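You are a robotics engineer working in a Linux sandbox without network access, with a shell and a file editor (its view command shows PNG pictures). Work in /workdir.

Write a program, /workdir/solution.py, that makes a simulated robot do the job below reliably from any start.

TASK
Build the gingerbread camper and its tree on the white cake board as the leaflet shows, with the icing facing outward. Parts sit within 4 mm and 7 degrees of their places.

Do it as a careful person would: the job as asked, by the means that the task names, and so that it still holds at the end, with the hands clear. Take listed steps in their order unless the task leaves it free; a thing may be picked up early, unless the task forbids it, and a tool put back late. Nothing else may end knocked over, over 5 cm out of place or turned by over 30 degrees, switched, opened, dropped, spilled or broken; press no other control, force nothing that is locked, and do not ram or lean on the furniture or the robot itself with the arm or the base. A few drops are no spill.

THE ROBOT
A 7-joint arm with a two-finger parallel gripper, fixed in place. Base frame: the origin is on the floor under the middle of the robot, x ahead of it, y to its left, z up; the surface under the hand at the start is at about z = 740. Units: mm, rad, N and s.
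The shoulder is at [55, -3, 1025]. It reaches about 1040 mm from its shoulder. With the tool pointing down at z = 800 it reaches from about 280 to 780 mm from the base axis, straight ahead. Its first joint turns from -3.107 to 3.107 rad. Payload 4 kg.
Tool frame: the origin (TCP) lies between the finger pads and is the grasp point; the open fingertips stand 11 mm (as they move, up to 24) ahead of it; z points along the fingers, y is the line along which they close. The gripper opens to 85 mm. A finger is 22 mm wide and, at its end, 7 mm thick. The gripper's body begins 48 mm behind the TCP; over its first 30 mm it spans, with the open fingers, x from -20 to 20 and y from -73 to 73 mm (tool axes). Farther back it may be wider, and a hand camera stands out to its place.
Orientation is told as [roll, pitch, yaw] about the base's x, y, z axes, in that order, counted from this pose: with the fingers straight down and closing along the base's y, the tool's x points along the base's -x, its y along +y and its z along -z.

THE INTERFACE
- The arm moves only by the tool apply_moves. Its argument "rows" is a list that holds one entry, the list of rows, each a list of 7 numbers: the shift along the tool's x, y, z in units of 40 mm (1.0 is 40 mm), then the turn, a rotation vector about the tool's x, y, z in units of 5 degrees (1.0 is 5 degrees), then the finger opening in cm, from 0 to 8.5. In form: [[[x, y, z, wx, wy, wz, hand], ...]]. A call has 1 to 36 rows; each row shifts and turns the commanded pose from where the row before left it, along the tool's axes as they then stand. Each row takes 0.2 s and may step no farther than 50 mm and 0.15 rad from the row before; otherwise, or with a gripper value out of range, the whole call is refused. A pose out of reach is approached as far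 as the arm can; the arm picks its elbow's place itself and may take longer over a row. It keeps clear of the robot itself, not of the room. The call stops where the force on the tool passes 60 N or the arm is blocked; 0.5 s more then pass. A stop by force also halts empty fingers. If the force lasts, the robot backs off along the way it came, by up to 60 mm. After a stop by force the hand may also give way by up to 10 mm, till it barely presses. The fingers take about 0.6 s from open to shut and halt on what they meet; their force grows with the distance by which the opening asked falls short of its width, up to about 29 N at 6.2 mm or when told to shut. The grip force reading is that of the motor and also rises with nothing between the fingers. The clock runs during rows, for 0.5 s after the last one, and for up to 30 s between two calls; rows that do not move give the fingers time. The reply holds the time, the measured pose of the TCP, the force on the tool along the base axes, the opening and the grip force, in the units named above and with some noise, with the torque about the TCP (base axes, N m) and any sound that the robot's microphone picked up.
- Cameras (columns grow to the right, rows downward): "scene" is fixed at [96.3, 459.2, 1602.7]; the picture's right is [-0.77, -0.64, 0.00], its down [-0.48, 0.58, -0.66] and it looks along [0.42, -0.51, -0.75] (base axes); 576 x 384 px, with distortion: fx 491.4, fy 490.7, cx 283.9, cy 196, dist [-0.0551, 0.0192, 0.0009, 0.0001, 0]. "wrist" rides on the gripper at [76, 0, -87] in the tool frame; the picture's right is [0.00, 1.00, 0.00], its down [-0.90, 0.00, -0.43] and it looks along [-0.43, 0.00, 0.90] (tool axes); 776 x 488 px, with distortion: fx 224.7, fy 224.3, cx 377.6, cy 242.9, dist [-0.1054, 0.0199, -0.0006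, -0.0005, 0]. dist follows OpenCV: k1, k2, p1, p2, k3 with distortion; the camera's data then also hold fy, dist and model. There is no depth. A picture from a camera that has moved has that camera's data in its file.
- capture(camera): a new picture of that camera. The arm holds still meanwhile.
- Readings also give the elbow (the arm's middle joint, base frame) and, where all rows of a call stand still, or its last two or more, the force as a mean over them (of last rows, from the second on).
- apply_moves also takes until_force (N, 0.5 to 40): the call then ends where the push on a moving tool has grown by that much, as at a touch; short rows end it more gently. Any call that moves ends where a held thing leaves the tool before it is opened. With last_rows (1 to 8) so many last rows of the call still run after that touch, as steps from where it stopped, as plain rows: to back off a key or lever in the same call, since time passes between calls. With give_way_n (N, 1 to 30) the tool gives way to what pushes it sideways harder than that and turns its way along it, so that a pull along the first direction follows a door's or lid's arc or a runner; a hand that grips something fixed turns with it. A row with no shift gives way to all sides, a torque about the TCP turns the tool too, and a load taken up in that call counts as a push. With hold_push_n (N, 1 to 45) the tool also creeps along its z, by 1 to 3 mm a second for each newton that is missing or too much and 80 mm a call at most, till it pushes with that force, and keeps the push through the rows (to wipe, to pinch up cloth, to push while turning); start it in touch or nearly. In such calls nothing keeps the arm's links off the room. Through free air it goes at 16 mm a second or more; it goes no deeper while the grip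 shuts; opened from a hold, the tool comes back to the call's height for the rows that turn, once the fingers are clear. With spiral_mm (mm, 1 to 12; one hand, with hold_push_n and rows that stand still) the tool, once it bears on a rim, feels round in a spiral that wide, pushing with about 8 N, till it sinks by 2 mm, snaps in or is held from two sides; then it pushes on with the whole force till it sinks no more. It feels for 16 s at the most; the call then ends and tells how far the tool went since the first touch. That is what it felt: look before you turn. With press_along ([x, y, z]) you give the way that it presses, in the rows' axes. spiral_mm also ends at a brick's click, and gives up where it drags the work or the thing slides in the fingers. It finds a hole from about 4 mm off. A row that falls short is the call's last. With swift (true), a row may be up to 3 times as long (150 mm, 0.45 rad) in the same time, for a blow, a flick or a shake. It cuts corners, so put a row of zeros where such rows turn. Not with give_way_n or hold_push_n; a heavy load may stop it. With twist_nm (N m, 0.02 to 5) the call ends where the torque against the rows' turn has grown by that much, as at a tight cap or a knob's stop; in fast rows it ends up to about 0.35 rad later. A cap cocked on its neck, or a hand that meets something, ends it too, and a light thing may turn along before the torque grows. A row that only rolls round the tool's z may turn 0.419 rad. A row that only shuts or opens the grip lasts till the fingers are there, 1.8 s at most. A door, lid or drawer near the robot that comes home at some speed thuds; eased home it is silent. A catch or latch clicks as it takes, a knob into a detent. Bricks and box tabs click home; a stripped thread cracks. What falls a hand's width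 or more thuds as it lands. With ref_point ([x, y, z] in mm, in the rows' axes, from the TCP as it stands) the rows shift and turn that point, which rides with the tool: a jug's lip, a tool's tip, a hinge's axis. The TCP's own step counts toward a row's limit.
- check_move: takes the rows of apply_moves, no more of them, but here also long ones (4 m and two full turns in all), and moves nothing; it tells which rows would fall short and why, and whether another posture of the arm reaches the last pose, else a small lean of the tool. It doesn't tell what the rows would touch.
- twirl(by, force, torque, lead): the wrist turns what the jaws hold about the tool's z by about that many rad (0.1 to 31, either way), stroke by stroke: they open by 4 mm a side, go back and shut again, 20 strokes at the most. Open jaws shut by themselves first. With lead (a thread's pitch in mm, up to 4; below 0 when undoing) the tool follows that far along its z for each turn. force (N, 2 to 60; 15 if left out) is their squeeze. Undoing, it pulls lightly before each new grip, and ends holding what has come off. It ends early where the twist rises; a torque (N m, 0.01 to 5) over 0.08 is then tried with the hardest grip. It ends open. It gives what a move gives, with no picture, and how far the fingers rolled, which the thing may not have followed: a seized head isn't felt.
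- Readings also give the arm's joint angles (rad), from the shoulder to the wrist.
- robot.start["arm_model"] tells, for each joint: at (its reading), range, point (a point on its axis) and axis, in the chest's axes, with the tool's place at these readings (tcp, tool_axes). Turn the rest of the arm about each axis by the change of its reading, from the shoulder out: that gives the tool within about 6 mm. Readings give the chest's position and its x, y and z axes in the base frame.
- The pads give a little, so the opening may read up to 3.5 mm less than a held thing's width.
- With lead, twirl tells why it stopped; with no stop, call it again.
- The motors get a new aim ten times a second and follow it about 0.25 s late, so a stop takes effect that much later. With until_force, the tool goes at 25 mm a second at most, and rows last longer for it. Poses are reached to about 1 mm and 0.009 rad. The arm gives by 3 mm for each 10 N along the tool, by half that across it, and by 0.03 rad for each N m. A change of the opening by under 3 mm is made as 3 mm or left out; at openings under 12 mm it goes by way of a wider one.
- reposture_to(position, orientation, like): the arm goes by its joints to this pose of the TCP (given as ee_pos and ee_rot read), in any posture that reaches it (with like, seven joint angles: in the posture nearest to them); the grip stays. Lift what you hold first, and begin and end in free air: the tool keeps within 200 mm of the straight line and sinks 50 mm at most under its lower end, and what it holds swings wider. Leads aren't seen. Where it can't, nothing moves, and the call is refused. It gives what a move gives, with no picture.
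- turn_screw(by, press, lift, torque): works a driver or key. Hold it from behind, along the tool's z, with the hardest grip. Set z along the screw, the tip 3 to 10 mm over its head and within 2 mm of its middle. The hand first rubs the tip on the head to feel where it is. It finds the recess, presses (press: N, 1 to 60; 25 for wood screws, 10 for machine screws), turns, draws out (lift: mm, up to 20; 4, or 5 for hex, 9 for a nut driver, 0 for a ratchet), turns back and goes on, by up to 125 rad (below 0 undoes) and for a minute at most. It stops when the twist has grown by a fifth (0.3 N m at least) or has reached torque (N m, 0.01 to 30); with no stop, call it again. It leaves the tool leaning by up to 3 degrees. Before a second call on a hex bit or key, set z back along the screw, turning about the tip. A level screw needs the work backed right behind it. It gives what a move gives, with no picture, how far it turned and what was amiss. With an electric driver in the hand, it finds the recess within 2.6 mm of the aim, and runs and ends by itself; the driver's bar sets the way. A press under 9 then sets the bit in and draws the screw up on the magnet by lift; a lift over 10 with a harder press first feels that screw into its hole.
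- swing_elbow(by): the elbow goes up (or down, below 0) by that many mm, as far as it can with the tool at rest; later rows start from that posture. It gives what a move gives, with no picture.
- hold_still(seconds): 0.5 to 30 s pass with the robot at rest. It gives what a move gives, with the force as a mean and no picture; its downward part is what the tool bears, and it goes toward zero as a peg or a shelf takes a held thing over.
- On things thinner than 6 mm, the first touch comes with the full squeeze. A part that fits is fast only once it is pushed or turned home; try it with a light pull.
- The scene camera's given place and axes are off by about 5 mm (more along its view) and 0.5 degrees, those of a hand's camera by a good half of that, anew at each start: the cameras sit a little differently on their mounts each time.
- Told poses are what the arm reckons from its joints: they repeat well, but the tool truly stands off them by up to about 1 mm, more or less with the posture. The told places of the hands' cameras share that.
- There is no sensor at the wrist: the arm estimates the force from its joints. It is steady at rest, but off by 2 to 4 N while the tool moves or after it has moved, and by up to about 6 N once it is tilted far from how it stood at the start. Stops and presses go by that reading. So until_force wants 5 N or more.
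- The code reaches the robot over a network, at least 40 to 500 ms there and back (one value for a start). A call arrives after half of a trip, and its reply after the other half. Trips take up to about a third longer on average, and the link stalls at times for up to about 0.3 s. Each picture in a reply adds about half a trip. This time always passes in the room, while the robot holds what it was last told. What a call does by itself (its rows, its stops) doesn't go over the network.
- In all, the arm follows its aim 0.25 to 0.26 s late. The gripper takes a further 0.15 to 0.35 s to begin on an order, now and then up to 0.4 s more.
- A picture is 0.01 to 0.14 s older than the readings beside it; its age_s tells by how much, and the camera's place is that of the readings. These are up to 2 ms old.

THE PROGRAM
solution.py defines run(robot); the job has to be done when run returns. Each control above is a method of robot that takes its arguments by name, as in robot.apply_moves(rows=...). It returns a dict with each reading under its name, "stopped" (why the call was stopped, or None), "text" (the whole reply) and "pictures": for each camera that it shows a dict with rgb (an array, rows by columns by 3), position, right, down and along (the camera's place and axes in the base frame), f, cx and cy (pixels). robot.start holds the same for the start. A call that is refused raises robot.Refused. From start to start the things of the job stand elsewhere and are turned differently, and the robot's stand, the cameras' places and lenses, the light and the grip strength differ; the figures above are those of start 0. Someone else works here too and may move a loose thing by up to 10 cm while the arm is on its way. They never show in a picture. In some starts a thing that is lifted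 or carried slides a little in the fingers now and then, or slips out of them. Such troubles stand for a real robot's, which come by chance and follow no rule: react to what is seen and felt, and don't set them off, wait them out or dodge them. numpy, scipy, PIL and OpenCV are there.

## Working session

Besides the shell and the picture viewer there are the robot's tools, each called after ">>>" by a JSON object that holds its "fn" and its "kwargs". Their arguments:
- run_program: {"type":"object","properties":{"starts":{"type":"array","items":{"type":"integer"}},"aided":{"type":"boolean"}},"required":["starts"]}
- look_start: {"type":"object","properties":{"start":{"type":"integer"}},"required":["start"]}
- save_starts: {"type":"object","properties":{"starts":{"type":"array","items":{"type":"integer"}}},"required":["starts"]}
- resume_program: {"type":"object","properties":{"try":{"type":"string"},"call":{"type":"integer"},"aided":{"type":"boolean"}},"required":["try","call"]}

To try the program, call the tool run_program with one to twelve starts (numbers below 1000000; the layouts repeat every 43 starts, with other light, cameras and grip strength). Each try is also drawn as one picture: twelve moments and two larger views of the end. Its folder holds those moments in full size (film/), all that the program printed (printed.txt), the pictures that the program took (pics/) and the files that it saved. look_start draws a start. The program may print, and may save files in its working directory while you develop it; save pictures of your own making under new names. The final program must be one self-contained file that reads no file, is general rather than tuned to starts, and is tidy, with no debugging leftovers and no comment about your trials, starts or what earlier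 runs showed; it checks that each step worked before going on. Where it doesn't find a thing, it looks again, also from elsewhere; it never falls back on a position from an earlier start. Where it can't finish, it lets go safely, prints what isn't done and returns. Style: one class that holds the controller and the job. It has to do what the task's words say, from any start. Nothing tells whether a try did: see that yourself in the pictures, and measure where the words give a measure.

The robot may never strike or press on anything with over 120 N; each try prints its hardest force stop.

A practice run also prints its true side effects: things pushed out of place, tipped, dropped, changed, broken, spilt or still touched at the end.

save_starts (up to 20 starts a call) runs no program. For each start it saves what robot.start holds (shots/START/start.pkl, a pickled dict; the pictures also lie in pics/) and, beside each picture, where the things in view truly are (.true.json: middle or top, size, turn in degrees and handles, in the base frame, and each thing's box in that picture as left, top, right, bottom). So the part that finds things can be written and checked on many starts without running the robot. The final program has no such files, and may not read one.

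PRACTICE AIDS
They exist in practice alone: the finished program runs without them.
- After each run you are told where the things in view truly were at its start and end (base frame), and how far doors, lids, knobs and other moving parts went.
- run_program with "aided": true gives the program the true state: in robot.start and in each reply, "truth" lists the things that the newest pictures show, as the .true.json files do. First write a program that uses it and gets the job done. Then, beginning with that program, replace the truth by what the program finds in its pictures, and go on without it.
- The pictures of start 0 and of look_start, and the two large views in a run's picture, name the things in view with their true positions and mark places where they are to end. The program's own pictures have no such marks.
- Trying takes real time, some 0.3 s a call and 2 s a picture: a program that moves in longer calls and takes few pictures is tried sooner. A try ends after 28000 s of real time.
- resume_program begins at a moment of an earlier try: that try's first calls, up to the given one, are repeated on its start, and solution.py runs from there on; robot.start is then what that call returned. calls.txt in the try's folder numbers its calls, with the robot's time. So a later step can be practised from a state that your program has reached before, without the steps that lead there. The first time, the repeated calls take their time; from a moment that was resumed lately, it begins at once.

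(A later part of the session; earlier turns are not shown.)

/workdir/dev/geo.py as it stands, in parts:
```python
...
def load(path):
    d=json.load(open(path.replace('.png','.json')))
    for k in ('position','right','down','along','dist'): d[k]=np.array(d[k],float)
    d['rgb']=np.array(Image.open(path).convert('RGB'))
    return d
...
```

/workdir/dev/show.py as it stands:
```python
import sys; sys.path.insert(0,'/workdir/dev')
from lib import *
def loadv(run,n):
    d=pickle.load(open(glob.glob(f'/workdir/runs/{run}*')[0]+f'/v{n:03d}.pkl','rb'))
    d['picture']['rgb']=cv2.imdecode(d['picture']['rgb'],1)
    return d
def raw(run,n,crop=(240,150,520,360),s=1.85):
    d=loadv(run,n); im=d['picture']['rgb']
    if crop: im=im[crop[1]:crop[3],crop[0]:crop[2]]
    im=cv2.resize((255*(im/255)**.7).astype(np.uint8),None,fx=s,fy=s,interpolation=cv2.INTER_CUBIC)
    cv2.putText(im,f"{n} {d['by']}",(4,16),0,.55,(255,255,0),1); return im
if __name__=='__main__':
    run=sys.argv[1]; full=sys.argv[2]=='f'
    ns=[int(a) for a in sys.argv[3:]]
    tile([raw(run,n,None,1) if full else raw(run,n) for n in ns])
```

```bash
cd /workdir; grep -n "STEP" runs/021_start0/log.txt; sed -n '/STEP second wheel/,/STEP front wall/p' runs/021_start0/log.txt | cut -c1-220; sed -n 38,72p runs/021_start0/calls.txt; python3 dev/tl.py 021_start0 v | sed -n 1,30p | cut -c1-200
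```

```text
10:STEP first wheel 55.8
27:STEP second wheel 89.5
43:STEP rear wall 124.3
59:STEP front wall 158.9
76:STEP window side 196.7
92:STEP door side 229.3
108:STEP roof 263.4
123:STEP yellow gumdrop 295.2
141:STEP green gumdrop 323.3
162:STEP red gumdrop 360.7
180:STEP forked tree 391.9
196:STEP pointed tree 422.6
STEP second wheel 89.5
   plan second wheel: cost 0.5 heading 90 pitch 0 lean 0 goal 1 stretch -187 -351
   v17 fit small holder: [-0.48  0.44  0.  ] +-[0.08 0.06 0.06] share 0.85 n 488 colour 0.86 area 38388
   v17 fit second wheel: [0.01 0.25] +-[0.17 0.12] share 0.92 n 165 colour 0.72 area 1631
   grip asked 42.90 gap 44.2 force 3.0 [0.4, -0.4, -0.3]
   closed 44.2 3.0 [0.4, -0.4, -0.3] [-0.37 -0.07  0.29 -0.11  0.23 -0.07]
   v18 fit second wheel: [-0.3   0.02 -0.28 -0.01  1.06  0.01] +-[0.22 0.46 0.51 0.46 1.57 0.48] share 0.72 n 89 colour 0.56 area 2545
   lifted 44.2 2.6 [0.8, 0.2, -1.3]
   v19 fit second wheel: [-0.32 -0.52 -0.46 -0.33  1.08  0.04] +-[0.17 0.36 0.46 0.4  1.3  0.44] share 0.73 n 120 colour 0.63 area 3769
   v20 fit cake board: [ 0.35 -0.3   0.04] +-[0.13 0.05 0.04] share 0.95 n 527 colour 0.91 area 33343
   v20 fit second wheel: [-0.3  -0.49 -0.53 -0.34  0.19  0.01] +-[0.18 0.37 0.47 0.41 1.33 0.46] share 0.71 n 116 colour 0.72 area 3790
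   v21 fit cake board: [ 0.3  -0.1   0.03] +-[0.15 0.05 0.04] share 0.98 n 460 colour 0.91 area 36427
   v21 fit second wheel: [-0.3  -0.31 -0.45 -0.1  -0.34 -0.01] +-[0.17 0.39 0.47 0.45 1.52 0.46] share 0.64 n 102 colour 0.76 area 3788
   v22 fit second wheel: [-0.29 -0.21 -0.21  0.01  0.1   0.02] +-[0.18 0.41 0.47 0.47 1.28 0.46] share 0.67 n 91 colour 0.63 area 3248
   seated [ 0.23  0.09 -0.59] [1.1, -0.4, 0.8] 44.2
   v23 fit second wheel: [-0.06 -0.79 -2.28 -0.27 -0.42 -0.08] +-[0.21 0.61 1.16 0.92 1.59 0.82] share 0.92 n 159 colour 0.77 area 1492
STEP rear wall 124.3
   plan rear wall: cost 0.6 heading 180 pitch 0 lean 0 goal 0 stretch -139 -378
   v24 fit large holder: [-0.48 -0.4   0.  ] +-[0.07 0.05 0.05] share 0.75 n 843 colour 0.53 area 60223
   v24 fit rear wall: [-0.12  0.1 ] +-[0.3  0.12] share 0.90 n 85 colour 0.82 area 1132
   grip asked 6.25 gap 7.0 force 3.7 [0.6, -0.4, -0.7]
   closed 7.0 3.7 [0.6, -0.4, -0.7] [ 0.07 -0.3  -0.13  0.    0.11 -0.02]
   v25 fit rear wall: [ 0.52 -0.1  -0.56  0.12 -0.68  0.06] +-[0.55 0.29 0.65 0.28 0.34 0.45] share 0.81 n 47 colour 0.67 area 2112
   lifted 7.0 0.1 [-0.2, -0.6, -0.4]
   v26 fit rear wall: [ 0.82  0.04 -0.68 -0.17 -0.37 -0.02] +-[2.01 0.31 2.72 0.28 1.65 0.45] share 0.56 n 32 colour 0.56 area 2074
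   v27 fit cake board: [-0.68  0.57 -0.  ] +-[0.1  0.06 0.05] share 0.91 n 592 colour 0.91 area 42686
   v27 fit rear wall: [ 2.18 -0.19  0.48 -0.17 -1.98  0.11] +-[0.94 0.33 2.87 0.36 0.66 0.45] share 0.44 n 25 colour 0.07 area 2106
   v28 fit cake board: [ 0.04 -0.28 -0.01] +-[0.09 0.06 0.04] share 0.89 n 536 colour 0.92 area 48627
   v28 fit rear wall: [ 0.05  0.19 -0.1  -0.37  0.17 -0.1 ] +-[2.73 0.34 2.92 0.34 1.87 0.46] share 0.32 n 21 colour 0.07 area 2046
   v29 fit rear wall: [ 0.11 -0.05  0.12 -0.11  0.91  0.03] +-[2.72 0.37 2.91 0.37 1.88 0.46] share 0.26 n 15 colour 0.07 area 2088
   seated [-0.02 -0.39  0.13] [0.7, -0.4, 0.0] 7.0
   v30 fit rear wall: [ 1.52 -0.8   0.7  -1.03  1.06  0.26] +-[2.22 1.58 2.47 0.84 2.56 2.23] share 0.25 n 23 colour 0.07 area 1118
STEP front wall 158.9
38 79.6 s apply_moves
39 80.5 s apply_moves
40 83.3 s apply_moves
41 84.2 s apply_moves
42 85.0 s apply_moves
43 85.8 s apply_moves
44 86.0 s capture
45 87.5 s apply_moves
46 89.5 s apply_moves
47 89.7 s capture
48 95.3 s apply_moves
49 95.5 s capture
50 97.7 s apply_moves
51 99.4 s apply_moves
52 100.6 s apply_moves
53 100.7 s capture
54 102.9 s apply_moves
55 103.0 s capture
56 111.0 s apply_moves
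57 111.1 s capture
58 112.3 s apply_moves
59 112.4 s capture
60 113.6 s apply_moves
61 114.4 s apply_moves
62 115.3 s apply_moves
63 118.1 s apply_moves
64 118.9 s apply_moves
65 119.8 s apply_moves
66 120.6 s apply_moves
67 120.7 s capture
68 122.3 s apply_moves
69 124.3 s apply_moves
70 124.5 s capture
71 132.6 s apply_moves
72 133.5 s apply_moves
11 68.3 pick ['first wheel'] 2.2 [chocolate wh inhand [-0.6 -0.3 14.9] tilt 90]
12 70.6 pick ['first wheel'] 2.6 [chocolate wh inhand [ 0.  -0.1 14.5] tilt 90]
13 76.0 place ['first wheel'] 3.0 [chocolate wh inhand [-0.4 -0.1 14.2] tilt 90]
14 77.4 place ['first wheel'] 2.7 [chocolate wh inhand [ 0.1 -0.2 14.5] tilt 90]
15 85.8 place ['first wheel'] 2.3 [chocolate wh inhand [ 0.  -0.7 15. ] tilt 90]
18 100.6 pick ['second wheel'] 3.0 [chocolate wh inhand [ 0.2  0.4 14.7] tilt 90]
19 102.9 pick ['second wheel'] 2.6 [chocolate wh inhand [ 0.1  0.1 14.2] tilt 90]
20 111.0 place ['second wheel'] 2.9 [chocolate wh inhand [ 0.2  0.2 14. ] tilt 90]
21 112.3 place ['second wheel'] 2.8 [chocolate wh inhand [ 0.5  0.5 14.3] tilt 90]
22 120.6 place ['second wheel'] 2.5 [chocolate wh inhand [-0.   0.1 14.4] tilt 90]
25 139.1 pick ['rear wall'] 3.7 [end wall coo inhand [ 0.1 -0.1 35.1] tilt 0]
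26 141.4 pick ['rear wall'] 0.1 [end wall coo inhand [ 0.3  0.  54.5] tilt 0]
32 174.9 pick ['front wall'] 1.9 [end wall coo inhand [ 1.6 -0.3 36.1] tilt 0]
33 177.2 pick ['front wall'] 1.6 [end wall coo inhand [ 1.3  0.3 35.6] tilt 0]
34 187.2 place ['front wall'] 2.2 [end wall coo inhand [ 1.3 -0.4 35.3] tilt 1]
35 188.6 place ['front wall'] 2.1 [end wall coo inhand [ 0.8 -0.3 35.4] tilt 0]
36 193.0 place ['front wall'] 2.4 [end wall coo inhand [ 0.6  0.6 35.2] tilt 1]
39 209.3 pick ['window side'] 3.4 [window side  inhand [ 0.2  0.1 43.6] tilt 0]
40 211.9 pick ['window side'] 3.8 [window side  inhand [-0.1 -0.3 43.9] tilt 0]
41 218.0 place ['window side'] 3.0 [window side  inhand [ 0.4  0.3 43. ] tilt 0]
42 219.8 place ['window side'] 3.5 [window side  inhand [ 0.1  0.2 43. ] tilt 0]
43 225.5 place ['window side'] 3.5 [window side  inhand [-0.2 -0.4 44. ] tilt 0]
46 242.6 pick ['door side'] 3.2 [door side co inhand [-0.5  0.1 43.9] tilt 0]
47 245.2 pick ['door side'] 3.3 [door side co inhand [-0.9  0.1 43.4] tilt 0]
48 252.1 place ['door side'] 3.0 [door side co inhand [-1.5 -0.5 43.3] tilt 0]
49 253.9 place ['door side'] 3.0 [door side co inhand [-1.1 -0.  43.5] tilt 0]
50 259.7 place ['door side'] 3.0 [door side co inhand [-1.7 -0.2 43.7] tilt 0]
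53 272.7 pick ['roof'] 5.2 [roof cookie inhand [-0.6 -0.3 20.7] tilt 0]
54 274.9 pick ['roof'] 5.4 [roof cookie inhand [-0.2  0.2 21.2] tilt 0]
55 282.1 place ['roof'] 5.6 [roof cookie inhand [-0.3 -0.5 21.1] tilt 0]
```

```bash
cd /workdir; cat > solution.py <<'E'
def run(robot):
    def go(rows, tag):
        r = robot.apply_moves(rows=[rows]); print(tag, r["t"], r["grip_width"], r["finger_force"], r["wrist_force"], r["stopped"]); return r
    print(robot.start["grip_width"], robot.start["finger_force"])
    go([[0,0,0,0,0,0,0.625]]*3, "same")
    go([[0,0,0,0,0,0,0.725]]*3, "hold 7.25")
    go([[0,0,0,0,0,0,0.725]]*3, "hold 7.25")
    go([[0,0,-0.075,0,0,0,0.725]]*6, "lift 7.25")
E
```

```text
(no output)
```

>>> {"fn": "resume_program", "kwargs": {"try": "021_start0", "call": 76}}

```text
start 0: the program ran to its end; ended at 145 s after 4 calls; force stops 0; side effects: gb end1 is still touched; picture: runs/022_start0/film.png
truly, at the start (base frame, mm): slotted cake board middle [482.0, -109.0, 751.0], turned -18.0 degrees; door side cookie middle [454.0, 194.0, 801.0], turned -72.0 degrees; window side cookie middle [525.0, 218.0, 801.0], turned 108.0 degrees; end wall cookie middle [581.0, 287.0, 793.0], turned -72.0 degrees; chocolate wheel cookie middle [365.0, -360.0, 771.0], turned -93.0 degrees; end wall cookie middle [611.0, 196.0, 793.0], turned -72.0 degrees; chocolate wheel cookie middle [360.0, -452.0, 771.0], turned -93.0 degrees; roof cookie middle [569.0, -335.0, 751.0], turned 179.0 degrees; red gumdrop middle [314.0, -458.0, 772.0], turned -93.0 degrees; green gumdrop middle [321.0, -349.0, 772.0], turned -93.0 degrees; yellow gumdrop middle [318.0, -404.0, 772.0], turned -93.0 degrees; forked tree cookie middle [420.0,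 -364.0, 792.0], turned -93.0 degrees; pointed tree cookie middle [415.0, -456.0, 796.0], turned -93.0 degrees; small cookie holder middle [373.0, -407.0, 751.0], turned -93.0 degrees
truly, at the end (base frame, mm): slotted cake board middle [482.0, -109.0, 751.0], turned -18.0 degrees; door side cookie middle [454.0, 194.0, 801.0], turned -72.0 degrees; window side cookie middle [525.0, 218.0, 801.0], turned 108.0 degrees; end wall cookie middle [581.0, 287.0, 793.0], turned -72.0 degrees; chocolate wheel cookie middle [443.0, -42.0, 771.0], turned -18.0 degrees; end wall cookie middle [611.0, 196.0, 793.0], turned -72.0 degrees; chocolate wheel cookie middle [411.0, -142.0, 771.0], turned 162.0 degrees; roof cookie middle [569.0, -335.0, 751.0], turned 179.0 degrees; red gumdrop middle [314.0, -458.0, 772.0], turned -93.0 degrees; green gumdrop middle [321.0, -349.0, 772.0], turned -93.0 degrees; yellow gumdrop middle [318.0, -404.0, 772.0], turned -93.0 degrees; forked tree cookie middle [420.0, -364.0, 792.0], turned -93.0 degrees; pointed tree cookie middle [415.0, -456.0, 796.0], turned -93.0 degrees; large cookie holder middle [525.0, 218.0, 751.0], turned -72.0 degrees; camping bowl middle [445.0, 410.0, 764.0], turned -90.0 degrees; camping bowl middle [545.0, 515.0, 764.0], turned -90.0 degrees
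7.0 3.9
same 140.3 7.0 3.9 [0.6, -0.4, -0.7] None
hold 7.25 142.0 7.0 0.0 [0.6, -0.4, -0.4] None
hold 7.25 143.3 7.0 0.0 [0.6, -0.5, -0.4] None
lift 7.25 145.1 7.7 0.2 [1.1, -0.2, 0.2] None
```

```bash
cd /workdir; for s in 0 1 5 6 10; do echo "== $s"; sed -n '/STEP yellow/,/STEP forked/p' runs/021_start$s/log.txt | grep -E "STEP|grip|lifted|stopped|HEARD|seated|fit [a-z]* gumdrop: \[[^ ]* *[^ ]*\] " | cut -c1-160; done
```

```text
== 0
STEP yellow gumdrop 295.2
   v59 fit yellow gumdrop: [-0.32  0.31] +-[0.34 0.32] share 0.53 n 30 colour 0.95 area 551
   grip asked 15.20 gap 16.3 force 3.1 [1.1, 0.1, 0.5]
   lifted 16.3 2.9 [0.7, -0.5, -0.8]
   seated [-0.06 -0.06 -0.19] [-0.1, -0.5, -0.7] 16.3
STEP green gumdrop 323.3
   v66 fit green gumdrop: [0. 0.] +-[1. 1.] share 0.00 n 0 colour 0.05 area 557
   grip asked 15.20 gap 14.7 force 0.0 [-0.2, -0.8, -1.9]
   grip asked 15.10 gap 14.7 force 0.2 [-0.2, -0.8, -1.9]
   grip asked 15.05 gap 14.7 force 0.0 [-0.2, -0.7, -1.9]
   grip asked 15.05 gap 14.7 force 0.0 [-0.3, -0.7, -1.9]
   lifted 30.1 0.0 [1.1, -0.8, -1.0]
   seated [-0.39  0.3   0.11] [-0.2, -1.6, -1.2] 30.1
STEP red gumdrop 360.7
   v73 fit red gumdrop: [-0.47 -0.19] +-[0.27 0.23] share 0.78 n 38 colour 0.93 area 549
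   grip asked 15.20 gap 16.3 force 3.5 [0.7, -1.0, 0.3]
   lifted 16.3 2.8 [0.9, -0.2, -2.1]
   seated [-0.01 -0.05 -0.29] [0.1, 0.4, -0.1] 16.3
STEP forked tree 391.9
== 1
STEP yellow gumdrop 304.7
   v59 fit yellow gumdrop: [-0.13 -0.02] +-[0.32 0.29] share 0.58 n 29 colour 0.96 area 664
   stopped: stopped in row 1: the held thing left the tool; the commanded pose is now the measured one [ 0.  -0.3 -0.1  0.   0.1 -0.1] [-1.6, -0.1, -0.3]
   grip asked 15.20 gap 17.7 force 0.0 [-1.6, -0.1, -0.3]
   grip asked 15.10 gap 14.8 force 0.2 [-1.6, -0.1, -0.3]
   grip asked 15.05 gap 14.8 force 0.2 [-1.7, -0.1, -0.3]
   grip asked 15.05 gap 14.8 force 0.0 [-1.7, -0.2, -0.3]
   lifted 30.8 0.0 [-1.7, 0.1, -1.6]
   seated [ 0.1  -0.21  0.21] [-2.0, -0.5, -0.4] 30.8
STEP green gumdrop 344.6
   v66 fit green gumdrop: [-0.33 -0.42] +-[0.2  0.26] share 0.80 n 44 colour 0.84 area 646
   grip asked 15.20 gap 16.3 force 3.7 [-1.2, 0.3, -0.4]
   lifted 16.3 3.5 [-0.8, -0.9, -0.9]
   seated [ 0.16 -0.16  0.61] [-1.3, -0.8, -0.9] 16.3
STEP red gumdrop 372.5
   v73 fit red gumdrop: [-0.54 -0.21] +-[0.28 0.23] share 0.76 n 32 colour 0.92 area 649
   grip asked 15.20 gap 16.3 force 3.1 [-1.1, -0.6, 0.4]
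   lifted 16.3 3.2 [-1.9, -0.3, -2.0]
   seated [-0.36 -0.39 -0.19] [-1.1, -1.0, 2.3] 16.3
STEP forked tree 403.9
== 5
STEP yellow gumdrop 273.8
   v59 fit yellow gumdrop: [-0.25 -0.02] +-[0.28 0.28] share 0.59 n 30 colour 0.96 area 567
   grip asked 15.20 gap 16.1 force 3.9 [0.5, -0.2, 0.2]
   lifted 16.1 3.9 [0.5, -1.6, -0.8]
   seated [ 0.03 -0.17  0.01] [1.3, -1.6, 3.9] 16.1
STEP green gumdrop 300.2
   v66 fit green gumdrop: [-0.26 -0.18] +-[0.27 0.27] share 0.73 n 34 colour 0.85 area 591
   grip asked 15.20 gap 16.1 force 3.6 [-0.2, 0.2, 1.6]
   lifted 16.1 3.9 [0.0, -0.7, -1.2]
   seated [ 0.48 -0.47  0.21] [0.8, -0.5, 3.0] 16.1
STEP red gumdrop 327.7
   v73 fit red gumdrop: [-0.43 -0.18] +-[0.25 0.28] share 0.78 n 37 colour 0.95 area 574
   grip asked 15.20 gap 16.4 force 3.6 [0.3, -1.7, 1.1]
   lifted 16.4 4.1 [-0.4, -0.9, -0.8]
   seated [ 0.2  -0.13 -0.39] [0.2, -1.8, 0.9] 16.4
STEP forked tree 355.1
== 6
STEP yellow gumdrop 315.7
   v59 fit yellow gumdrop: [-0.15  0.77] +-[0.26 0.3 ] share 0.59 n 34 colour 0.94 area 588
   grip asked 15.20 gap 16.4 force 2.1 [-0.3, 0.5, 0.7]
   lifted 16.4 1.8 [-1.3, 0.1, -1.4]
   seated [ 0.03 -0.25  0.31] [0.2, -0.2, 1.4] 16.4
STEP green gumdrop 346.2
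   grip asked 15.20 gap 16.4 force 2.6 [-0.1, -0.7, -0.9]
   lifted 16.4 2.9 [1.2, -0.6, -0.9]
   seated [0.04 0.24 0.21] [0.0, -1.9, 2.3] 16.4
STEP red gumdrop 375.9
   v73 fit red gumdrop: [-0.68 -0.17] +-[0.23 0.27] share 0.73 n 34 colour 0.92 area 587
   grip asked 15.20 gap 16.4 force 3.9 [-0.4, -0.8, 0.4]
   lifted 16.4 3.4 [0.3, -0.7, -0.8]
   seated [ 0.21 -0.1  -0.59] [2.0, 0.7, 1.0] 16.4
STEP forked tree 412.4
== 10
STEP yellow gumdrop 291.0
   v59 fit yellow gumdrop: [-0.15  0.06] +-[0.32 0.26] share 0.47 n 34 colour 0.83 area 573
   grip asked 15.20 gap 15.6 force 24.7 [0.1, 0.0, -0.1]
   lifted 16.0 0.2 [-0.7, 0.1, -1.3]
   seated [0.01 0.27 0.01] [-0.4, -0.4, -0.6] 16.0
STEP green gumdrop 317.3
   v66 fit green gumdrop: [-0.42 -0.08] +-[0.29 0.28] share 0.69 n 29 colour 0.82 area 589
   grip asked 15.20 gap 16.3 force 2.9 [0.1, -0.8, -0.9]
   lifted 16.3 2.7 [-0.2, 0.1, -1.8]
   seated [-0.68  0.72  0.21] [0.0, 0.0, -0.2] 16.3
STEP red gumdrop 345.4
   v73 fit red gumdrop: [-0.5  -0.13] +-[0.29 0.27] share 0.67 n 30 colour 0.90 area 588
   grip asked 15.20 gap 16.3 force 3.6 [0.0, -0.3, -0.3]
   lifted 16.3 3.4 [0.4, -0.3, -1.1]
   seated [0.49 0.17 0.01] [-0.3, -1.0, 0.0] 16.3
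STEP forked tree 370.6
```

```bash
cd /workdir; sed -n '/STEP roof/,$p' runs/021_start7/log.txt | cut -c1-200 | head -30; for s in 0 1 5 6 10; do sed -n '/STEP roof/,/STEP yellow/p' runs/021_start$s/log.txt | grep -E "board|grip" | cut -c1-160; done
```

```text
STEP roof 272.7
   plan roof: cost 1.6 heading 180 pitch 10 lean 0 goal 0 stretch -25 -121
   v52 fit roof: [-0.1   0.47  0.02] +-[0.08 0.08 0.09] share 0.83 n 548 colour 0.79 area 21154
   grip asked 23.80 gap 26.1 force 4.1 [-0.2, -1.5, 0.5]
   closed 26.1 4.1 [-0.2, -1.5, 0.5] [ 0.09 -0.01  0.3  -0.34  0.2   0.31]
   v53 fit roof: [ 1.18  0.7   0.17 -0.15 -0.2   0.29] +-[0.06 0.07 0.14 0.26 0.15 0.08] share 0.83 n 436 colour 0.78 area 27556
   lifted 26.1 3.6 [-0.3, -1.6, 0.1]
   v54 fit roof: [ 1.23  0.72  0.1  -0.12 -0.23  0.31] +-[0.06 0.07 0.13 0.26 0.15 0.08] share 0.84 n 440 colour 0.76 area 27504
   v55 fit cake board: [-0.17  0.25 -0.04] +-[0.14 0.53 0.17] share 1.00 n 62 colour 0.89 area 2566
   search cake board: [ 406.1 -497.5  762.     0.     0.    53.5] merit 0.10
   search cake board: [ 377.9 -491.9  762.     0.     0.    48.9] merit 0.51
   search cake board: [ 404.8 -487.2  762.     0.     0.    48.8] merit 0.29
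   search cake board: [ 404.3 -487.2  762.     0.     0.    48.7] merit 0.36
   search cake board: [ 404.4 -487.7  762.     0.     0.    48.8] merit 0.34
   search cake board: [ 488.8 -489.7  762.     0.     0.   -42. ] merit 0.08
   search cake board: [ 188.9 -644.4  762.     0.     0.   -75.1] merit 0.07
   search cake board: [ 679.3 -226.9  762.     0.     0.   -17.6] merit 0.06
   search cake board: [392.4 -52.7 762.    0.    0.  -62.8] merit 0.04
   lag [-1.9 -0.6  4.1  0.1  0.5  0.2] [] [-1.815, 0.642, -0.136, 0.885, 0.072, 1.623, 1.639]
   search cake board: [ -71.2 -545.1  762.     0.     0.   -74. ] merit 0.04
   grip asked 31.80 gap 33.9 force 5.2 [-0.2, -0.7, -0.6]
   v55 fit cake board: [-0.4  -0.35  0.05] +-[0.14 0.08 0.06] share 0.75 n 407 colour 0.67 area 17441
   v56 fit cake board: [ 0.41 -0.01 -0.05] +-[0.16 0.08 0.06] share 0.84 n 388 colour 0.75 area 20171
   grip asked 31.80 gap 34.0 force 9.4 [-1.2, -0.2, -0.9]
   v55 fit cake board: [-0.22  0.57  0.04] +-[0.19 0.13 0.08] share 0.99 n 153 colour 0.90 area 9234
   v56 fit cake board: [-0.17 -0.24  0.03] +-[0.16 0.11 0.07] share 0.99 n 182 colour 0.88 area 11950
   grip asked 23.80 gap 26.0 force 7.4 [-1.2, -0.1, 0.7]
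   v55 fit cake board: [ 0.33 -0.13  0.04] +-[0.09 0.16 0.09] share 0.95 n 260 colour 0.89 area 23482
   v56 fit cake board: [-0.05  0.07  0.  ] +-[0.08 0.15 0.09] share 0.97 n 260 colour 0.90 area 28263
   grip asked 31.80 gap 34.0 force 6.9 [0.3, -0.8, 1.0]
   v55 fit cake board: [0.41 0.81 0.08] +-[0.22 0.14 0.09] share 0.99 n 133 colour 0.88 area 4802
   v56 fit cake board: [ 0.2  -0.29 -0.02] +-[0.2  0.13 0.09] share 1.00 n 142 colour 0.92 area 7104
   grip asked 23.80 gap 25.8 force 6.8 [1.2, -0.5, -1.0]
   v55 fit cake board: [0.5  0.06 0.1 ] +-[0.13 0.26 0.14] share 1.00 n 176 colour 0.87 area 14927
   v56 fit cake board: [-0.29  0.12 -0.02] +-[0.12 0.23 0.12] share 0.92 n 195 colour 0.86 area 18464
```

```bash
cd /workdir; for d in runs/0{0,1,2}*; do echo $d $(wc -l < $d/printed.txt); done | tr '\n' ';'; echo; cat > dev/gap.py <<'E'
import sys; sys.path.insert(0,'/workdir/dev')
from show import *
for run in sys.argv[1:]:
    d0=glob.glob(f'/workdir/runs/{run}')[0]; n=1; prev=None; out=[]
    while os.path.exists(d0+f'/v{n:03d}.pkl'):
        d=pickle.load(open(d0+f'/v{n:03d}.pkl','rb')); r=d['reply']
        held=[k for k,(h,s) in d['state'].items() if h=='hand']
        if held and prev and not prev[1]: out.append(f"{held[0][:6]}:{prev[0]}->{r['grip_width']}/{r['finger_force']}")
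        prev=(r['grip_width'],held); n+=1
    print(run,*out)
E
python3 dev/gap.py 021_start{0,1,5,6,7,8,9,10}
python3 - <<'E'
import sys; sys.path.insert(0,'/workdir/dev')
from show import *
for n in range(1,90):
    try: d=pickle.load(open(f'/workdir/runs/021_start0/v{n:03d}.pkl','rb'))
    except: break
    for t in d['truth']:
        if 'green' in t['name'] and n>50: print(n,d['reply']['t'],d['by'],t['centre'],t['tilt'],t['yaw'], d['reply']['ee_pos'])
E
```

```text
runs/002_start1;runs/003_start0 39;runs/004_start0 107;runs/005_start0 335;runs/006_start0 66;runs/007_start0 12;runs/008_start0 19;runs/009_start0 13;runs/010_start0 9;runs/011_start0 20;runs/012_start0 34;runs/013_start0 34;runs/014_start0 233;runs/015_start0 22;runs/015_start2 22;runs/015_start3 22;runs/015_start4 22;runs/016_start0 20;runs/016_start2 20;runs/016_start3 20;runs/016_start4 0;runs/017_start0 9;runs/018_start4 9;runs/019_start0 9;runs/020_start4 9;runs/021_start0 0;runs/021_start1 0;runs/021_start10 0;runs/021_start5 0;runs/021_start6 0;runs/021_start7 20;runs/021_start8 26;runs/021_start9 20;runs/022_start0 5;
021_start0 first :58.2->44.2/2.2 second:58.9->44.2/3.0 rear w:20.8->7.0/3.7 front :21.1->6.7/1.9 window:20.8->7.0/3.4 door s:20.8->7.0/3.2 roof:48.0->33.9/5.2 yellow:30.7->16.3/3.1 green :30.1->30.1/0.1 red gu:30.1->16.3/3.5 forked:20.8->6.7/2.9 pointe:20.8->7.0/3.1
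021_start1 first :58.0->44.1/2.8 second:58.7->44.1/3.0 rear w:20.7->6.8/4.2 front :21.7->6.8/2.8 window:20.7->6.8/3.6 door s:20.7->6.8/3.7 roof:47.7->34.0/9.4 yellow:30.8->30.8/0.1 green :30.8->16.3/3.7 red gu:30.0->16.3/3.1 forked:20.7->7.2/3.1 pointe:20.7->7.2/3.7
021_start5 first :58.5->43.9/1.9 second:57.7->43.9/3.1 rear w:20.3->6.8/3.4 front :20.8->6.8/4.1 window:20.8->7.3/4.5 door s:20.8->7.3/4.7 roof:47.6->26.0/7.4 yellow:30.7->16.1/3.9 green :30.7->16.1/3.6 red gu:30.7->16.4/3.6 forked:20.8->7.3/4.4 pointe:20.8->7.3/4.6
021_start6 first :58.0->44.1/1.8 second:58.8->44.1/3.4 rear w:20.4->6.7/3.2 front :20.8->6.7/4.3 window:20.8->7.1/5.1 door s:20.8->6.7/4.7 roof:47.7->34.0/6.9 yellow:30.9->16.4/2.1 green :30.4->16.4/2.6 red gu:30.0->16.4/3.9 forked:21.2->6.7/2.6 pointe:20.8->6.7/4.1
021_start7 first :57.9->44.1/2.0 second:57.6->44.1/2.4 rear w:20.7->6.9/3.0 front :20.7->6.9/2.2 window:20.7->6.9/2.3 door s:20.7->6.9/2.5 roof:48.0->26.1/4.1
021_start8 first :58.0->44.0/2.6 second:58.8->44.0/2.9 rear w:20.8->7.2/4.1 front :21.5->6.8/1.6 window:20.8->6.8/3.6 door s:20.8->6.8/2.6 roof:48.0->26.0/5.6
021_start9 first :58.5->44.0/2.4 second:57.6->44.0/3.3 rear w:20.7->6.8/4.2 front :21.2->6.8/2.4 window:20.7->6.8/4.2 door s:20.7->7.1/3.9 roof:47.6->26.0/6.6
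021_start10 first :58.1->44.1/3.7 second:58.5->44.1/3.4 rear w:20.5->6.8/3.7 front :20.9->6.8/4.2 window:20.9->6.8/4.1 door s:20.9->6.8/4.8 roof:47.5->25.8/6.8 yellow:30.8->15.6/24.7 green :30.0->16.3/2.9 red gu:30.0->16.3/3.6 forked:20.9->6.8/3.5 pointe:20.9->7.2/3.6
51 263.4 place [321.0, -349.0, 772.0] 0 -93.0 [436.5, -134.1, 900.2]
52 268.0 pick [321.0, -349.0, 772.0] 0 -93.0 [569.6, -335.1, 807.8]
53 272.7 pick [321.0, -349.0, 772.0] 0 -93.0 [569.7, -335.6, 772.7]
54 274.9 pick [321.0, -349.0, 772.0] 0 -93.0 [569.2, -335.2, 790.2]
55 282.1 place [321.0, -349.0, 772.0] 0 -93.0 [448.6, -97.8, 910.1]
56 283.6 place [321.0, -349.0, 772.0] 0 -93.0 [447.2, -99.1, 889.7]
57 291.6 place [321.0, -349.0, 772.0] 0 -93.0 [448.1, -99.5, 877.0]
58 295.2 place [321.0, -349.0, 772.0] 0 -93.0 [448.3, -98.6, 912.9]
59 301.2 pick [321.0, -349.0, 772.0] 0 -93.0 [317.5, -404.1, 827.3]
60 308.6 pick [321.0, -349.0, 772.0] 0 -93.0 [317.6, -403.9, 792.0]
61 311.1 pick [321.0, -349.0, 772.0] 0 -93.0 [317.5, -404.0, 810.9]
62 315.9 place [321.0, -349.0, 772.0] 0 -93.0 [502.5, -92.3, 910.2]
63 317.4 place [321.0, -349.0, 772.0] 0 -93.0 [502.5, -94.8, 888.1]
64 319.9 place [321.0, -349.0, 772.0] 0 -93.0 [502.3, -94.9, 881.1]
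65 323.3 place [321.0, -349.0, 772.0] 0 -93.0 [502.2, -95.2, 916.2]
66 327.4 pick [338.0, -392.0, 772.0] 0 -92.0 [320.8, -349.2, 826.7]
67 342.2 pick [347.0, -420.0, 772.0] 0 -86.0 [321.1, -349.4, 792.2]
68 344.7 pick [347.0, -420.0, 772.0] 0 -86.0 [321.3, -349.4, 810.0]
69 349.0 place [347.0, -420.0, 772.0] 0 -86.0 [489.4, -137.2, 911.0]
70 350.4 place [347.0, -420.0, 772.0] 0 -86.0 [489.5, -137.4, 889.8]
71 357.8 place [347.0, -420.0, 772.0] 0 -86.0 [488.5, -136.7, 881.4]
72 360.7 place [347.0, -420.0, 772.0] 0 -86.0 [488.8, -136.7, 916.4]
73 365.4 pick [347.0, -420.0, 772.0] 0 -86.0 [313.5, -459.2, 827.1]
74 373.1 pick [347.0, -420.0, 772.0] 0 -86.0 [314.6, -458.5, 791.9]
75 375.4 pick [347.0, -420.0, 772.0] 0 -86.0 [314.3, -458.4, 810.8]
76 380.7 place [347.0, -420.0, 772.0] 0 -86.0 [401.5, -84.5, 909.6]
77 382.1 place [347.0, -420.0, 772.0] 0 -86.0 [401.3, -84.7, 888.7]
78 388.5 place [347.0, -420.0, 772.0] 0 -86.0 [400.3, -85.1, 881.0]
79 391.9 place [347.0, -420.0, 772.0] 0 -86.0 [400.2, -85.3, 916.6]
80 395.9 pick [347.0, -420.0, 772.0] 0 -86.0 [420.8, -365.5, 881.9]
81 403.7 pick [347.0, -420.0, 772.0] 0 -86.0 [421.6, -363.8, 828.0]
82 406.0 pick [347.0, -420.0, 772.0] 0 -86.0 [421.3, -364.1, 846.5]
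83 411.3 place [347.0, -420.0, 772.0] 0 -86.0 [571.3, -137.6, 864.3]
84 412.7 place [347.0, -420.0, 772.0] 0 -86.0 [571.2, -138.4, 844.1]
85 418.9 place [347.0, -420.0, 772.0] 0 -86.0 [571.3, -138.3, 828.1]
86 422.6 place [347.0, -420.0, 772.0] 0 -86.0 [571.2, -138.1, 879.8]
87 427.1 pick [347.0, -420.0, 772.0] 0 -86.0 [414.6, -456.3, 888.5]
88 434.5 pick [347.0, -420.0, 772.0] 0 -86.0 [415.6, -456.3, 846.4]
89 437.0 pick [347.0, -420.0, 772.0] 0 -86.0 [414.9, -455.9, 865.2]bash: runs/002_start1/printed.txt: No such file or directory
```

```bash
cd /workdir; cat > dev/tr.py <<'E'
import sys; sys.path.insert(0,'/workdir/dev')
from show import *
run,name,a,b=sys.argv[1],sys.argv[2],int(sys.argv[3]),int(sys.argv[4])
d0=glob.glob(f'/workdir/runs/{run}')[0]
for n in range(a,b+1):
    try: d=pickle.load(open(f'{d0}/v{n:03d}.pkl','rb'))
    except: break
    for t in d['truth']:
        if name in t['name']: print(n,d['reply']['t'],d['by'],t['name'][:14],t['centre'],t['tilt'],t['yaw'],'tcp',d['reply']['ee_pos'],d['reply']['grip_width'],d['reply']['finger_force'])
E
python3 dev/tr.py 021_start1 yellow 57 64; python3 dev/tr.py 021_start10 yellow 57 64;  python3 dev/tr.py 021_start6 green 64 69; python3 dev/show.py 021_start1 c 59 60 61; cp tmp/a.png tmp/b.png;  python3 dev/show.py 021_start10 c 59 60 61; python3 -c "
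from PIL import Image; import numpy as np
Image.fromarray(np.vstack([np.array(Image.open('/workdir/tmp/b.png')),np.array(Image.open('/workdir/tmp/a.png'))])).save('/workdir/tmp/a.png')"; cat runs/021_start10/log.txt | sed -n '/STEP yellow/,/STEP green/p' | cut -c1-200
```

```text
57 301.3 place yellow gumdrop [75.0, -567.0, 772.0] 0 -133.0 tcp [310.7, -487.3, 879.6] 34.0 9.1
58 304.7 place yellow gumdrop [75.0, -567.0, 772.0] 0 -133.0 tcp [310.3, -486.8, 914.1] 48.8 0.1
59 311.7 pick yellow gumdrop [75.0, -567.0, 772.0] 0 -133.0 tcp [74.6, -567.8, 826.3] 30.8 0.0
60 327.9 pick yellow gumdrop [75.0, -568.0, 772.0] 0 -133.0 tcp [74.6, -567.6, 792.3] 30.8 0.1
61 330.5 pick yellow gumdrop [75.0, -568.0, 772.0] 0 -133.0 tcp [74.7, -567.4, 810.4] 30.8 0.0
62 334.9 place yellow gumdrop [75.0, -568.0, 772.0] 0 -133.0 tcp [366.9, -493.9, 910.8] 30.8 0.0
63 336.5 place yellow gumdrop [75.0, -568.0, 772.0] 0 -133.0 tcp [366.8, -493.6, 889.9] 30.8 0.1
64 341.5 place yellow gumdrop [75.0, -568.0, 772.0] 0 -133.0 tcp [367.8, -493.8, 881.5] 30.8 0.0
57 287.8 place yellow gumdrop [-26.0, -546.0, 772.0] 0 -124.0 tcp [213.2, -429.6, 878.5] 25.8 7.0
58 291.0 place yellow gumdrop [-26.0, -546.0, 772.0] 0 -124.0 tcp [213.4, -430.0, 914.2] 47.5 0.1
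59 294.9 pick yellow gumdrop [-26.0, -546.0, 772.0] 0 -124.0 tcp [-27.4, -545.7, 827.2] 30.8 0.0
60 299.4 pick yellow gumdrop [-25.0, -545.0, 772.0] 0 -124.0 tcp [-25.6, -544.9, 792.7] 15.6 24.7
61 301.6 pick yellow gumdrop [-25.0, -545.0, 772.0] 0 -124.0 tcp [-26.0, -544.8, 810.7] 16.0 0.2
62 305.8 place yellow gumdrop [-25.0, -545.0, 772.0] 0 -124.0 tcp [263.6, -454.9, 910.0] 16.0 0.1
63 307.1 place yellow gumdrop [-25.0, -545.0, 772.0] 0 -124.0 tcp [262.8, -454.6, 888.9] 16.0 0.0
64 313.9 place yellow gumdrop [-25.0, -545.0, 772.0] 0 -124.0 tcp [263.2, -454.7, 881.3] 16.0 0.3
64 342.2 place green gumdrop [160.0, -468.0, 772.0] 0 -139.0 tcp [445.2, -455.4, 881.6] 16.4 2.3
65 346.2 place green gumdrop [160.0, -468.0, 772.0] 0 -139.0 tcp [445.2, -455.0, 916.2] 30.4 0.1
66 350.7 pick green gumdrop [160.0, -468.0, 772.0] 0 -139.0 tcp [159.0, -467.0, 827.1] 30.4 0.1
67 357.2 pick green gumdrop [160.0, -468.0, 772.0] 0 -140.0 tcp [159.5, -468.1, 792.5] 16.4 2.6
68 360.0 pick green gumdrop [160.0, -468.0, 790.0] 0 -140.0 tcp [159.7, -467.9, 810.6] 16.4 2.9
69 364.5 place green gumdrop [409.0, -430.0, 890.0] 0 -126.0 tcp [409.5, -429.6, 910.9] 16.4 2.7
STEP yellow gumdrop 291.0
   plan yellow gumdrop: cost 0.1 heading 30 pitch 0 lean 0 goal 10 stretch -178 -209
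   v59 fit small holder: [-0.26  0.12 -0.03] +-[0.07 0.07 0.06] share 0.73 n 323 colour 0.77 area 54236
   v59 fit yellow gumdrop: [-0.15  0.06] +-[0.32 0.26] share 0.47 n 34 colour 0.83 area 573
   grip asked 15.20 gap 15.6 force 24.7 [0.1, 0.0, -0.1]
   closed 15.6 24.7 [0.1, 0.0, -0.1] [ 0.17 -0.4  -0.41 -0.    0.17  0.01]
   v60 fit yellow gumdrop: [ 0.25  0.09 -0.78 -0.01  0.1   0.01] +-[0.95 0.45 1.26 0.5  2.61 0.5 ] share 0.52 n 16 colour 0.52 area 857
   lifted 16.0 0.2 [-0.7, 0.1, -1.3]
   v61 fit yellow gumdrop: [ 1.9  -0.08 -0.33  0.03  2.09 -0.  ] +-[1.   0.44 1.65 0.49 2.57 0.5 ] share 0.25 n 12 colour 0.60 area 886
   v62 fit cake board: [-0.54 -0.35 -0.04] +-[0.08 0.05 0.04] share 0.87 n 866 colour 0.75 area 36265
   v62 fit roof: [-0.21  0.23  0.2 ] +-[0.08 0.09 0.1 ] share 0.81 n 408 colour 0.69 area 11654
   v62 fit yellow gumdrop: [-1.21 -0.01  0.99  0.01 -0.12  0.  ] +-[1.04 0.46 1.39 0.5  2.99 0.5 ] share 0.30 n 7 colour 0.14 area 904
   v63 fit cake board: [ 0.24  0.2  -0.  ] +-[0.08 0.05 0.04] share 0.85 n 789 colour 0.77 area 42561
   v63 fit roof: [-0.17  0.18 -0.04] +-[0.08 0.09 0.11] share 0.79 n 371 colour 0.67 area 12503
   v63 fit yellow gumdrop: [ 2.5   0.01 -1.47 -0.    1.3   0.  ] +-[0.85 0.45 1.61 0.49 2.12 0.5 ] share 0.31 n 14 colour 0.12 area 880
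   v64 fit yellow gumdrop: [ 1.9   0.13 -2.85 -0.04  0.52 -0.  ] +-[0.9  0.42 1.44 0.5  3.56 0.5 ] share 0.62 n 14 colour 0.11 area 742
   seated [0.01 0.27 0.01] [-0.4, -0.4, -0.6] 16.0
   v65 fit yellow gumdrop: [ 1.52 -0.2  -0.04  0.15  0.09  0.57] +-[1.29 0.95 2.54 2.63 2.83 2.59] share 0.55 n 25 colour 0.15 area 539
STEP green gumdrop 317.3
```

View /workdir/tmp/a.png

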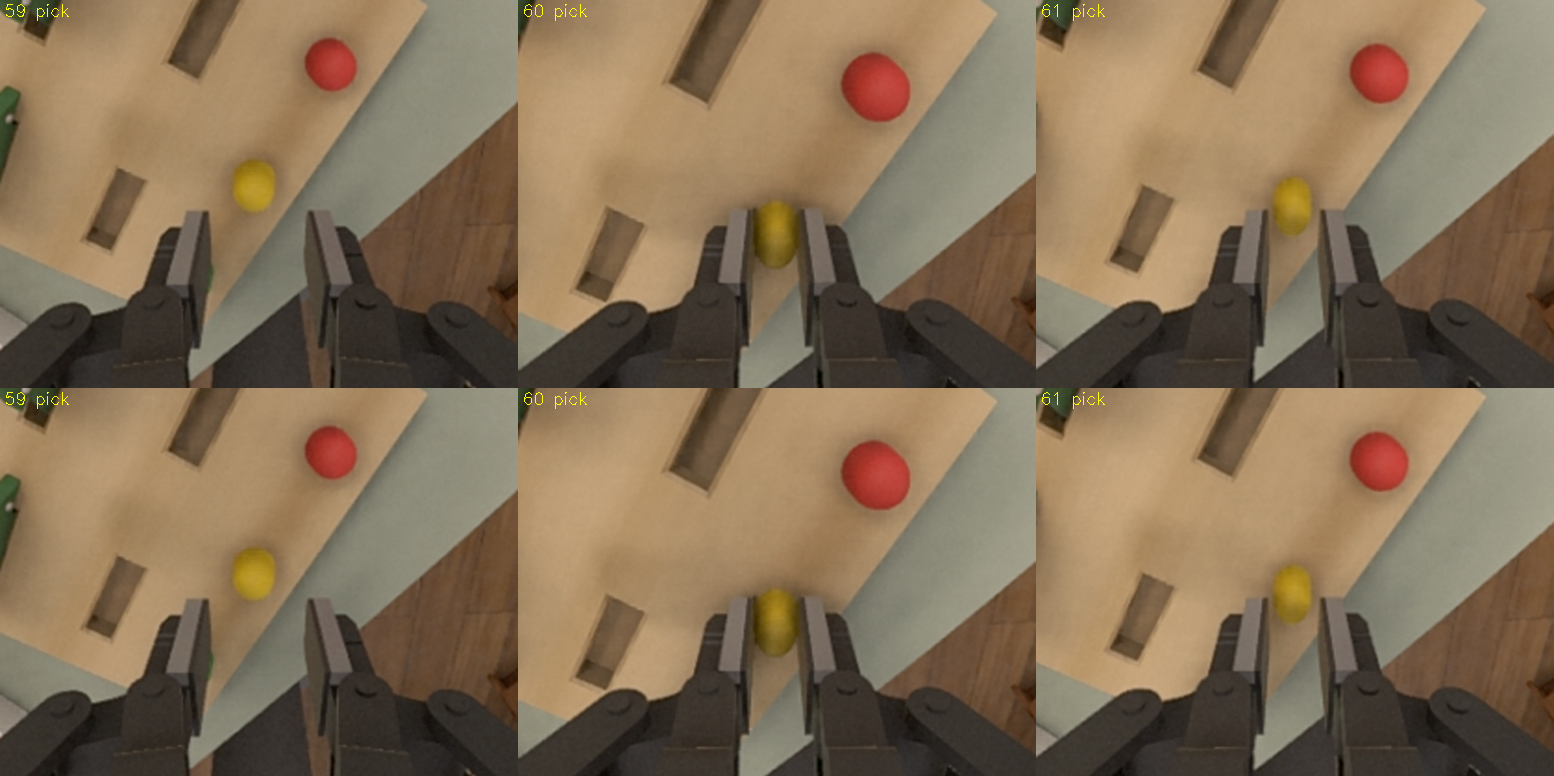

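```bash
cd /workdir; cat > solution.py <<'E'
import numpy as np
def run(robot):
    f=open("log.txt","w")
    def go(o, n=1):
        r = robot.apply_moves(rows=[[[0,0,0,0,0,0,o/10]]*n]); return r["grip_width"], r["t"]
    for first in (48, 10):
        for pre in np.arange(28.0, 32.01, 0.25):
            go(first); a,t0=go(pre); a2,t1=go(pre,3); b,t2=go(15.6); c,t3=go(15.6,3)
            print(first, pre, a, a2, "->", b, c, round(t2-t1,1), file=f)
    for pre in (19,20,21,22,24,26):
        out=[]
        for k in range(8):
            go(10 if k%2 else 40); a,_=go(pre); b,_=go(15.6); out.append((a,b))
        print(pre,out,file=f)
    for asked in np.arange(14.6,16.7,0.2):
        out=[]
        for k in range(6):
            a,_=go(30.3); b,_=go(asked); out.append((a,b))
        print(round(asked,1),out,file=f)
E
```

```text
(no output)
```

>>> {"fn": "run_program", "kwargs": {"starts": [10], "aided": true}}

```text
start 10: the program ran to its end; ended at 532 s after 446 calls; force stops 0; side effects: none; picture: runs/023_start10/film.png
truly, at the start (base frame, mm): slotted cake board middle [239.0, -461.0, 751.0], turned -51.0 degrees; door side cookie middle [372.0, -181.0, 801.0], turned -143.0 degrees; window side cookie middle [417.0, -241.0, 801.0], turned 37.0 degrees; end wall cookie middle [501.0, -271.0, 793.0], turned -143.0 degrees; chocolate wheel cookie middle [37.0, -532.0, 771.0], turned -124.0 degrees; end wall cookie middle [425.0, -330.0, 793.0], turned -143.0 degrees; chocolate wheel cookie middle [-14.0, -609.0, 771.0], turned -124.0 degrees; roof cookie middle [147.0, -740.0, 751.0], turned -140.0 degrees; red gumdrop middle [-56.0, -591.0, 772.0], turned -124.0 degrees; green gumdrop middle [5.0, -500.0, 772.0], turned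 -124.0 degrees; yellow gumdrop middle [-26.0, -546.0, 772.0], turned -124.0 degrees; forked tree cookie middle [83.0, -563.0, 792.0], turned -124.0 degrees; pointed tree cookie middle [32.0, -640.0, 796.0], turned -124.0 degrees; small cookie holder middle [20.0, -576.0, 751.0], turned -124.0 degrees
truly, at the end (base frame, mm): slotted cake board middle [239.0, -461.0, 751.0], turned -51.0 degrees; door side cookie middle [372.0, -181.0, 801.0], turned -143.0 degrees; window side cookie middle [417.0, -241.0, 801.0], turned 37.0 degrees; end wall cookie middle [501.0, -271.0, 793.0], turned -143.0 degrees; chocolate wheel cookie middle [37.0, -532.0, 771.0], turned -124.0 degrees; end wall cookie middle [425.0, -330.0, 793.0], turned -143.0 degrees; chocolate wheel cookie middle [-14.0, -609.0, 771.0], turned -124.0 degrees; roof cookie middle [147.0, -740.0, 751.0], turned -140.0 degrees; red gumdrop middle [-56.0, -591.0, 772.0], turned -124.0 degrees; green gumdrop middle [5.0, -500.0, 772.0], turned -124.0 degrees; yellow gumdrop middle [-26.0, -546.0, 772.0], turned -124.0 degrees; forked tree cookie middle [83.0, -563.0, 792.0], turned -124.0 degrees; pointed tree cookie middle [32.0, -640.0, 796.0], turned -124.0 degrees; small cookie holder middle [20.0, -576.0, 751.0], turned -124.0 degrees
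```

```bash
cd /workdir; cat runs/023*/log.txt
```

```text
48 28.0 28.5 28.5 -> 15.2 15.2 1.0
48 28.25 28.5 28.5 -> 15.2 15.2 1.2
48 28.5 28.5 28.5 -> 15.2 15.2 1.2
48 28.75 28.5 28.5 -> 15.2 15.2 1.2
48 29.0 29.3 29.3 -> 15.2 15.2 1.6
48 29.25 29.3 29.3 -> 15.2 15.2 1.1
48 29.5 29.3 29.3 -> 15.2 15.2 1.3
48 29.75 30.4 30.4 -> 15.2 15.2 1.0
48 30.0 30.4 30.4 -> 15.2 15.2 1.1
48 30.25 30.4 30.4 -> 15.2 15.2 1.3
48 30.5 30.4 30.4 -> 15.2 15.2 1.1
48 30.75 31.2 31.2 -> 15.2 15.2 1.2
48 31.0 31.2 31.2 -> 15.2 15.2 1.2
48 31.25 31.2 31.2 -> 15.2 15.2 1.2
48 31.5 31.2 31.2 -> 15.2 15.2 1.3
48 31.75 32.3 32.3 -> 15.2 15.2 1.2
48 32.0 32.3 32.3 -> 15.2 15.2 1.2
10 28.0 28.5 28.5 -> 15.2 15.2 1.1
10 28.25 28.5 28.5 -> 15.2 15.2 1.2
10 28.5 28.5 28.5 -> 15.2 15.2 1.1
10 28.75 29.3 29.3 -> 15.2 15.2 1.2
10 29.0 29.3 29.3 -> 15.2 15.2 1.2
10 29.25 29.3 29.3 -> 15.2 15.2 1.2
10 29.5 29.3 29.3 -> 15.2 15.2 1.2
10 29.75 30.4 30.4 -> 15.2 15.2 1.2
10 30.0 30.4 30.4 -> 15.2 15.2 1.2
10 30.25 30.4 30.4 -> 15.2 15.2 1.4
10 30.5 30.4 30.4 -> 15.2 15.2 1.6
10 30.75 31.2 31.2 -> 15.2 15.2 1.1
10 31.0 31.2 31.2 -> 15.2 15.2 1.4
10 31.25 31.2 31.2 -> 15.2 15.2 1.2
10 31.5 31.2 31.2 -> 15.2 15.2 1.1
10 31.75 32.3 32.3 -> 15.2 15.2 1.2
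10 32.0 32.3 32.3 -> 15.2 15.2 1.2
19 [(19.4, 15.2), (19.4, 15.2), (19.4, 15.2), (19.4, 15.2), (19.4, 15.2), (19.4, 15.2), (19.4, 15.2), (19.4, 15.2)]
20 [(20.5, 15.2), (20.5, 15.2), (20.5, 15.2), (20.5, 15.2), (20.5, 15.2), (20.5, 15.2), (20.5, 15.2), (20.5, 15.2)]
21 [(21.3, 15.2), (21.3, 15.2), (21.3, 15.2), (21.3, 15.2), (21.3, 15.2), (21.3, 15.2), (21.3, 15.2), (21.3, 15.2)]
22 [(22.4, 15.2), (22.4, 15.2), (22.4, 15.2), (22.4, 15.2), (22.4, 15.2), (22.4, 15.2), (22.4, 15.2), (22.4, 15.2)]
24 [(24.3, 15.2), (24.3, 15.2), (24.3, 15.2), (24.3, 15.2), (24.3, 15.2), (24.3, 15.2), (24.3, 15.2), (24.3, 15.2)]
26 [(26.2, 15.2), (26.2, 15.2), (26.2, 15.2), (26.2, 15.2), (26.2, 15.2), (26.2, 15.2), (26.2, 15.2), (26.2, 15.2)]
14.6 [(30.4, 14.4), (30.4, 14.4), (30.4, 14.4), (30.4, 14.4), (30.4, 14.4), (30.4, 14.4)]
14.8 [(30.4, 15.2), (30.4, 15.2), (30.4, 15.2), (30.4, 15.2), (30.4, 15.2), (30.4, 15.2)]
15.0 [(30.4, 15.2), (30.4, 15.2), (30.4, 15.2), (30.4, 15.2), (30.4, 15.2), (30.4, 15.2)]
15.2 [(30.4, 15.2), (30.4, 15.2), (30.4, 15.2), (30.4, 15.2), (30.4, 15.2), (30.4, 15.2)]
15.4 [(30.4, 15.2), (30.4, 15.2), (30.4, 15.2), (30.4, 15.2), (30.4, 15.2), (30.4, 15.2)]
15.6 [(30.4, 15.2), (30.4, 15.2), (30.4, 15.2), (30.4, 15.2), (30.4, 15.2), (30.4, 15.2)]
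15.8 [(30.4, 16.3), (30.4, 16.3), (30.4, 16.3), (30.4, 16.3), (30.4, 16.3), (30.4, 16.3)]
16.0 [(30.4, 16.3), (30.4, 16.3), (30.4, 16.3), (30.4, 16.3), (30.4, 16.3), (30.4, 16.3)]
16.2 [(30.4, 16.3), (30.4, 16.0), (30.4, 16.0), (30.4, 16.0), (30.0, 16.0), (30.0, 16.0)]
16.4 [(30.0, 16.0), (30.0, 16.0), (30.0, 16.0), (30.0, 16.0), (30.0, 16.0), (30.0, 16.0)]
16.6 [(30.0, 16.0), (30.0, 16.0), (30.0, 16.0), (30.0, 16.0), (30.0, 16.0), (30.0, 16.0)]
```

```bash
cd /workdir; awk '$2>293 && $2<302' runs/021_start10/calls.txt; cat > solution.py <<'E'
import numpy as np
def run(robot):
    def go(o, n=1):
        r = robot.apply_moves(rows=[[[0,0,0,0,0,0,o/10]]*n]); return r["grip_width"], r["finger_force"]
    for a in (16.4,16.2,16.0,15.8,15.8,15.8,15.6,15.6,15.6,15.4,15.4,15.2,15.2,15.0,15.0,14.8,14.8,14.6,14.4):
        b=go(a); c=go(a,3); d=go(30.3); print(a,b,c,d[0])
        if b[1]>15: break
E
```

```text
196 294.9 s apply_moves
197 295.0 s capture
198 296.7 s apply_moves
199 298.2 s apply_moves
200 299.4 s apply_moves
201 299.5 s capture
202 301.6 s apply_moves
203 301.7 s capture
```

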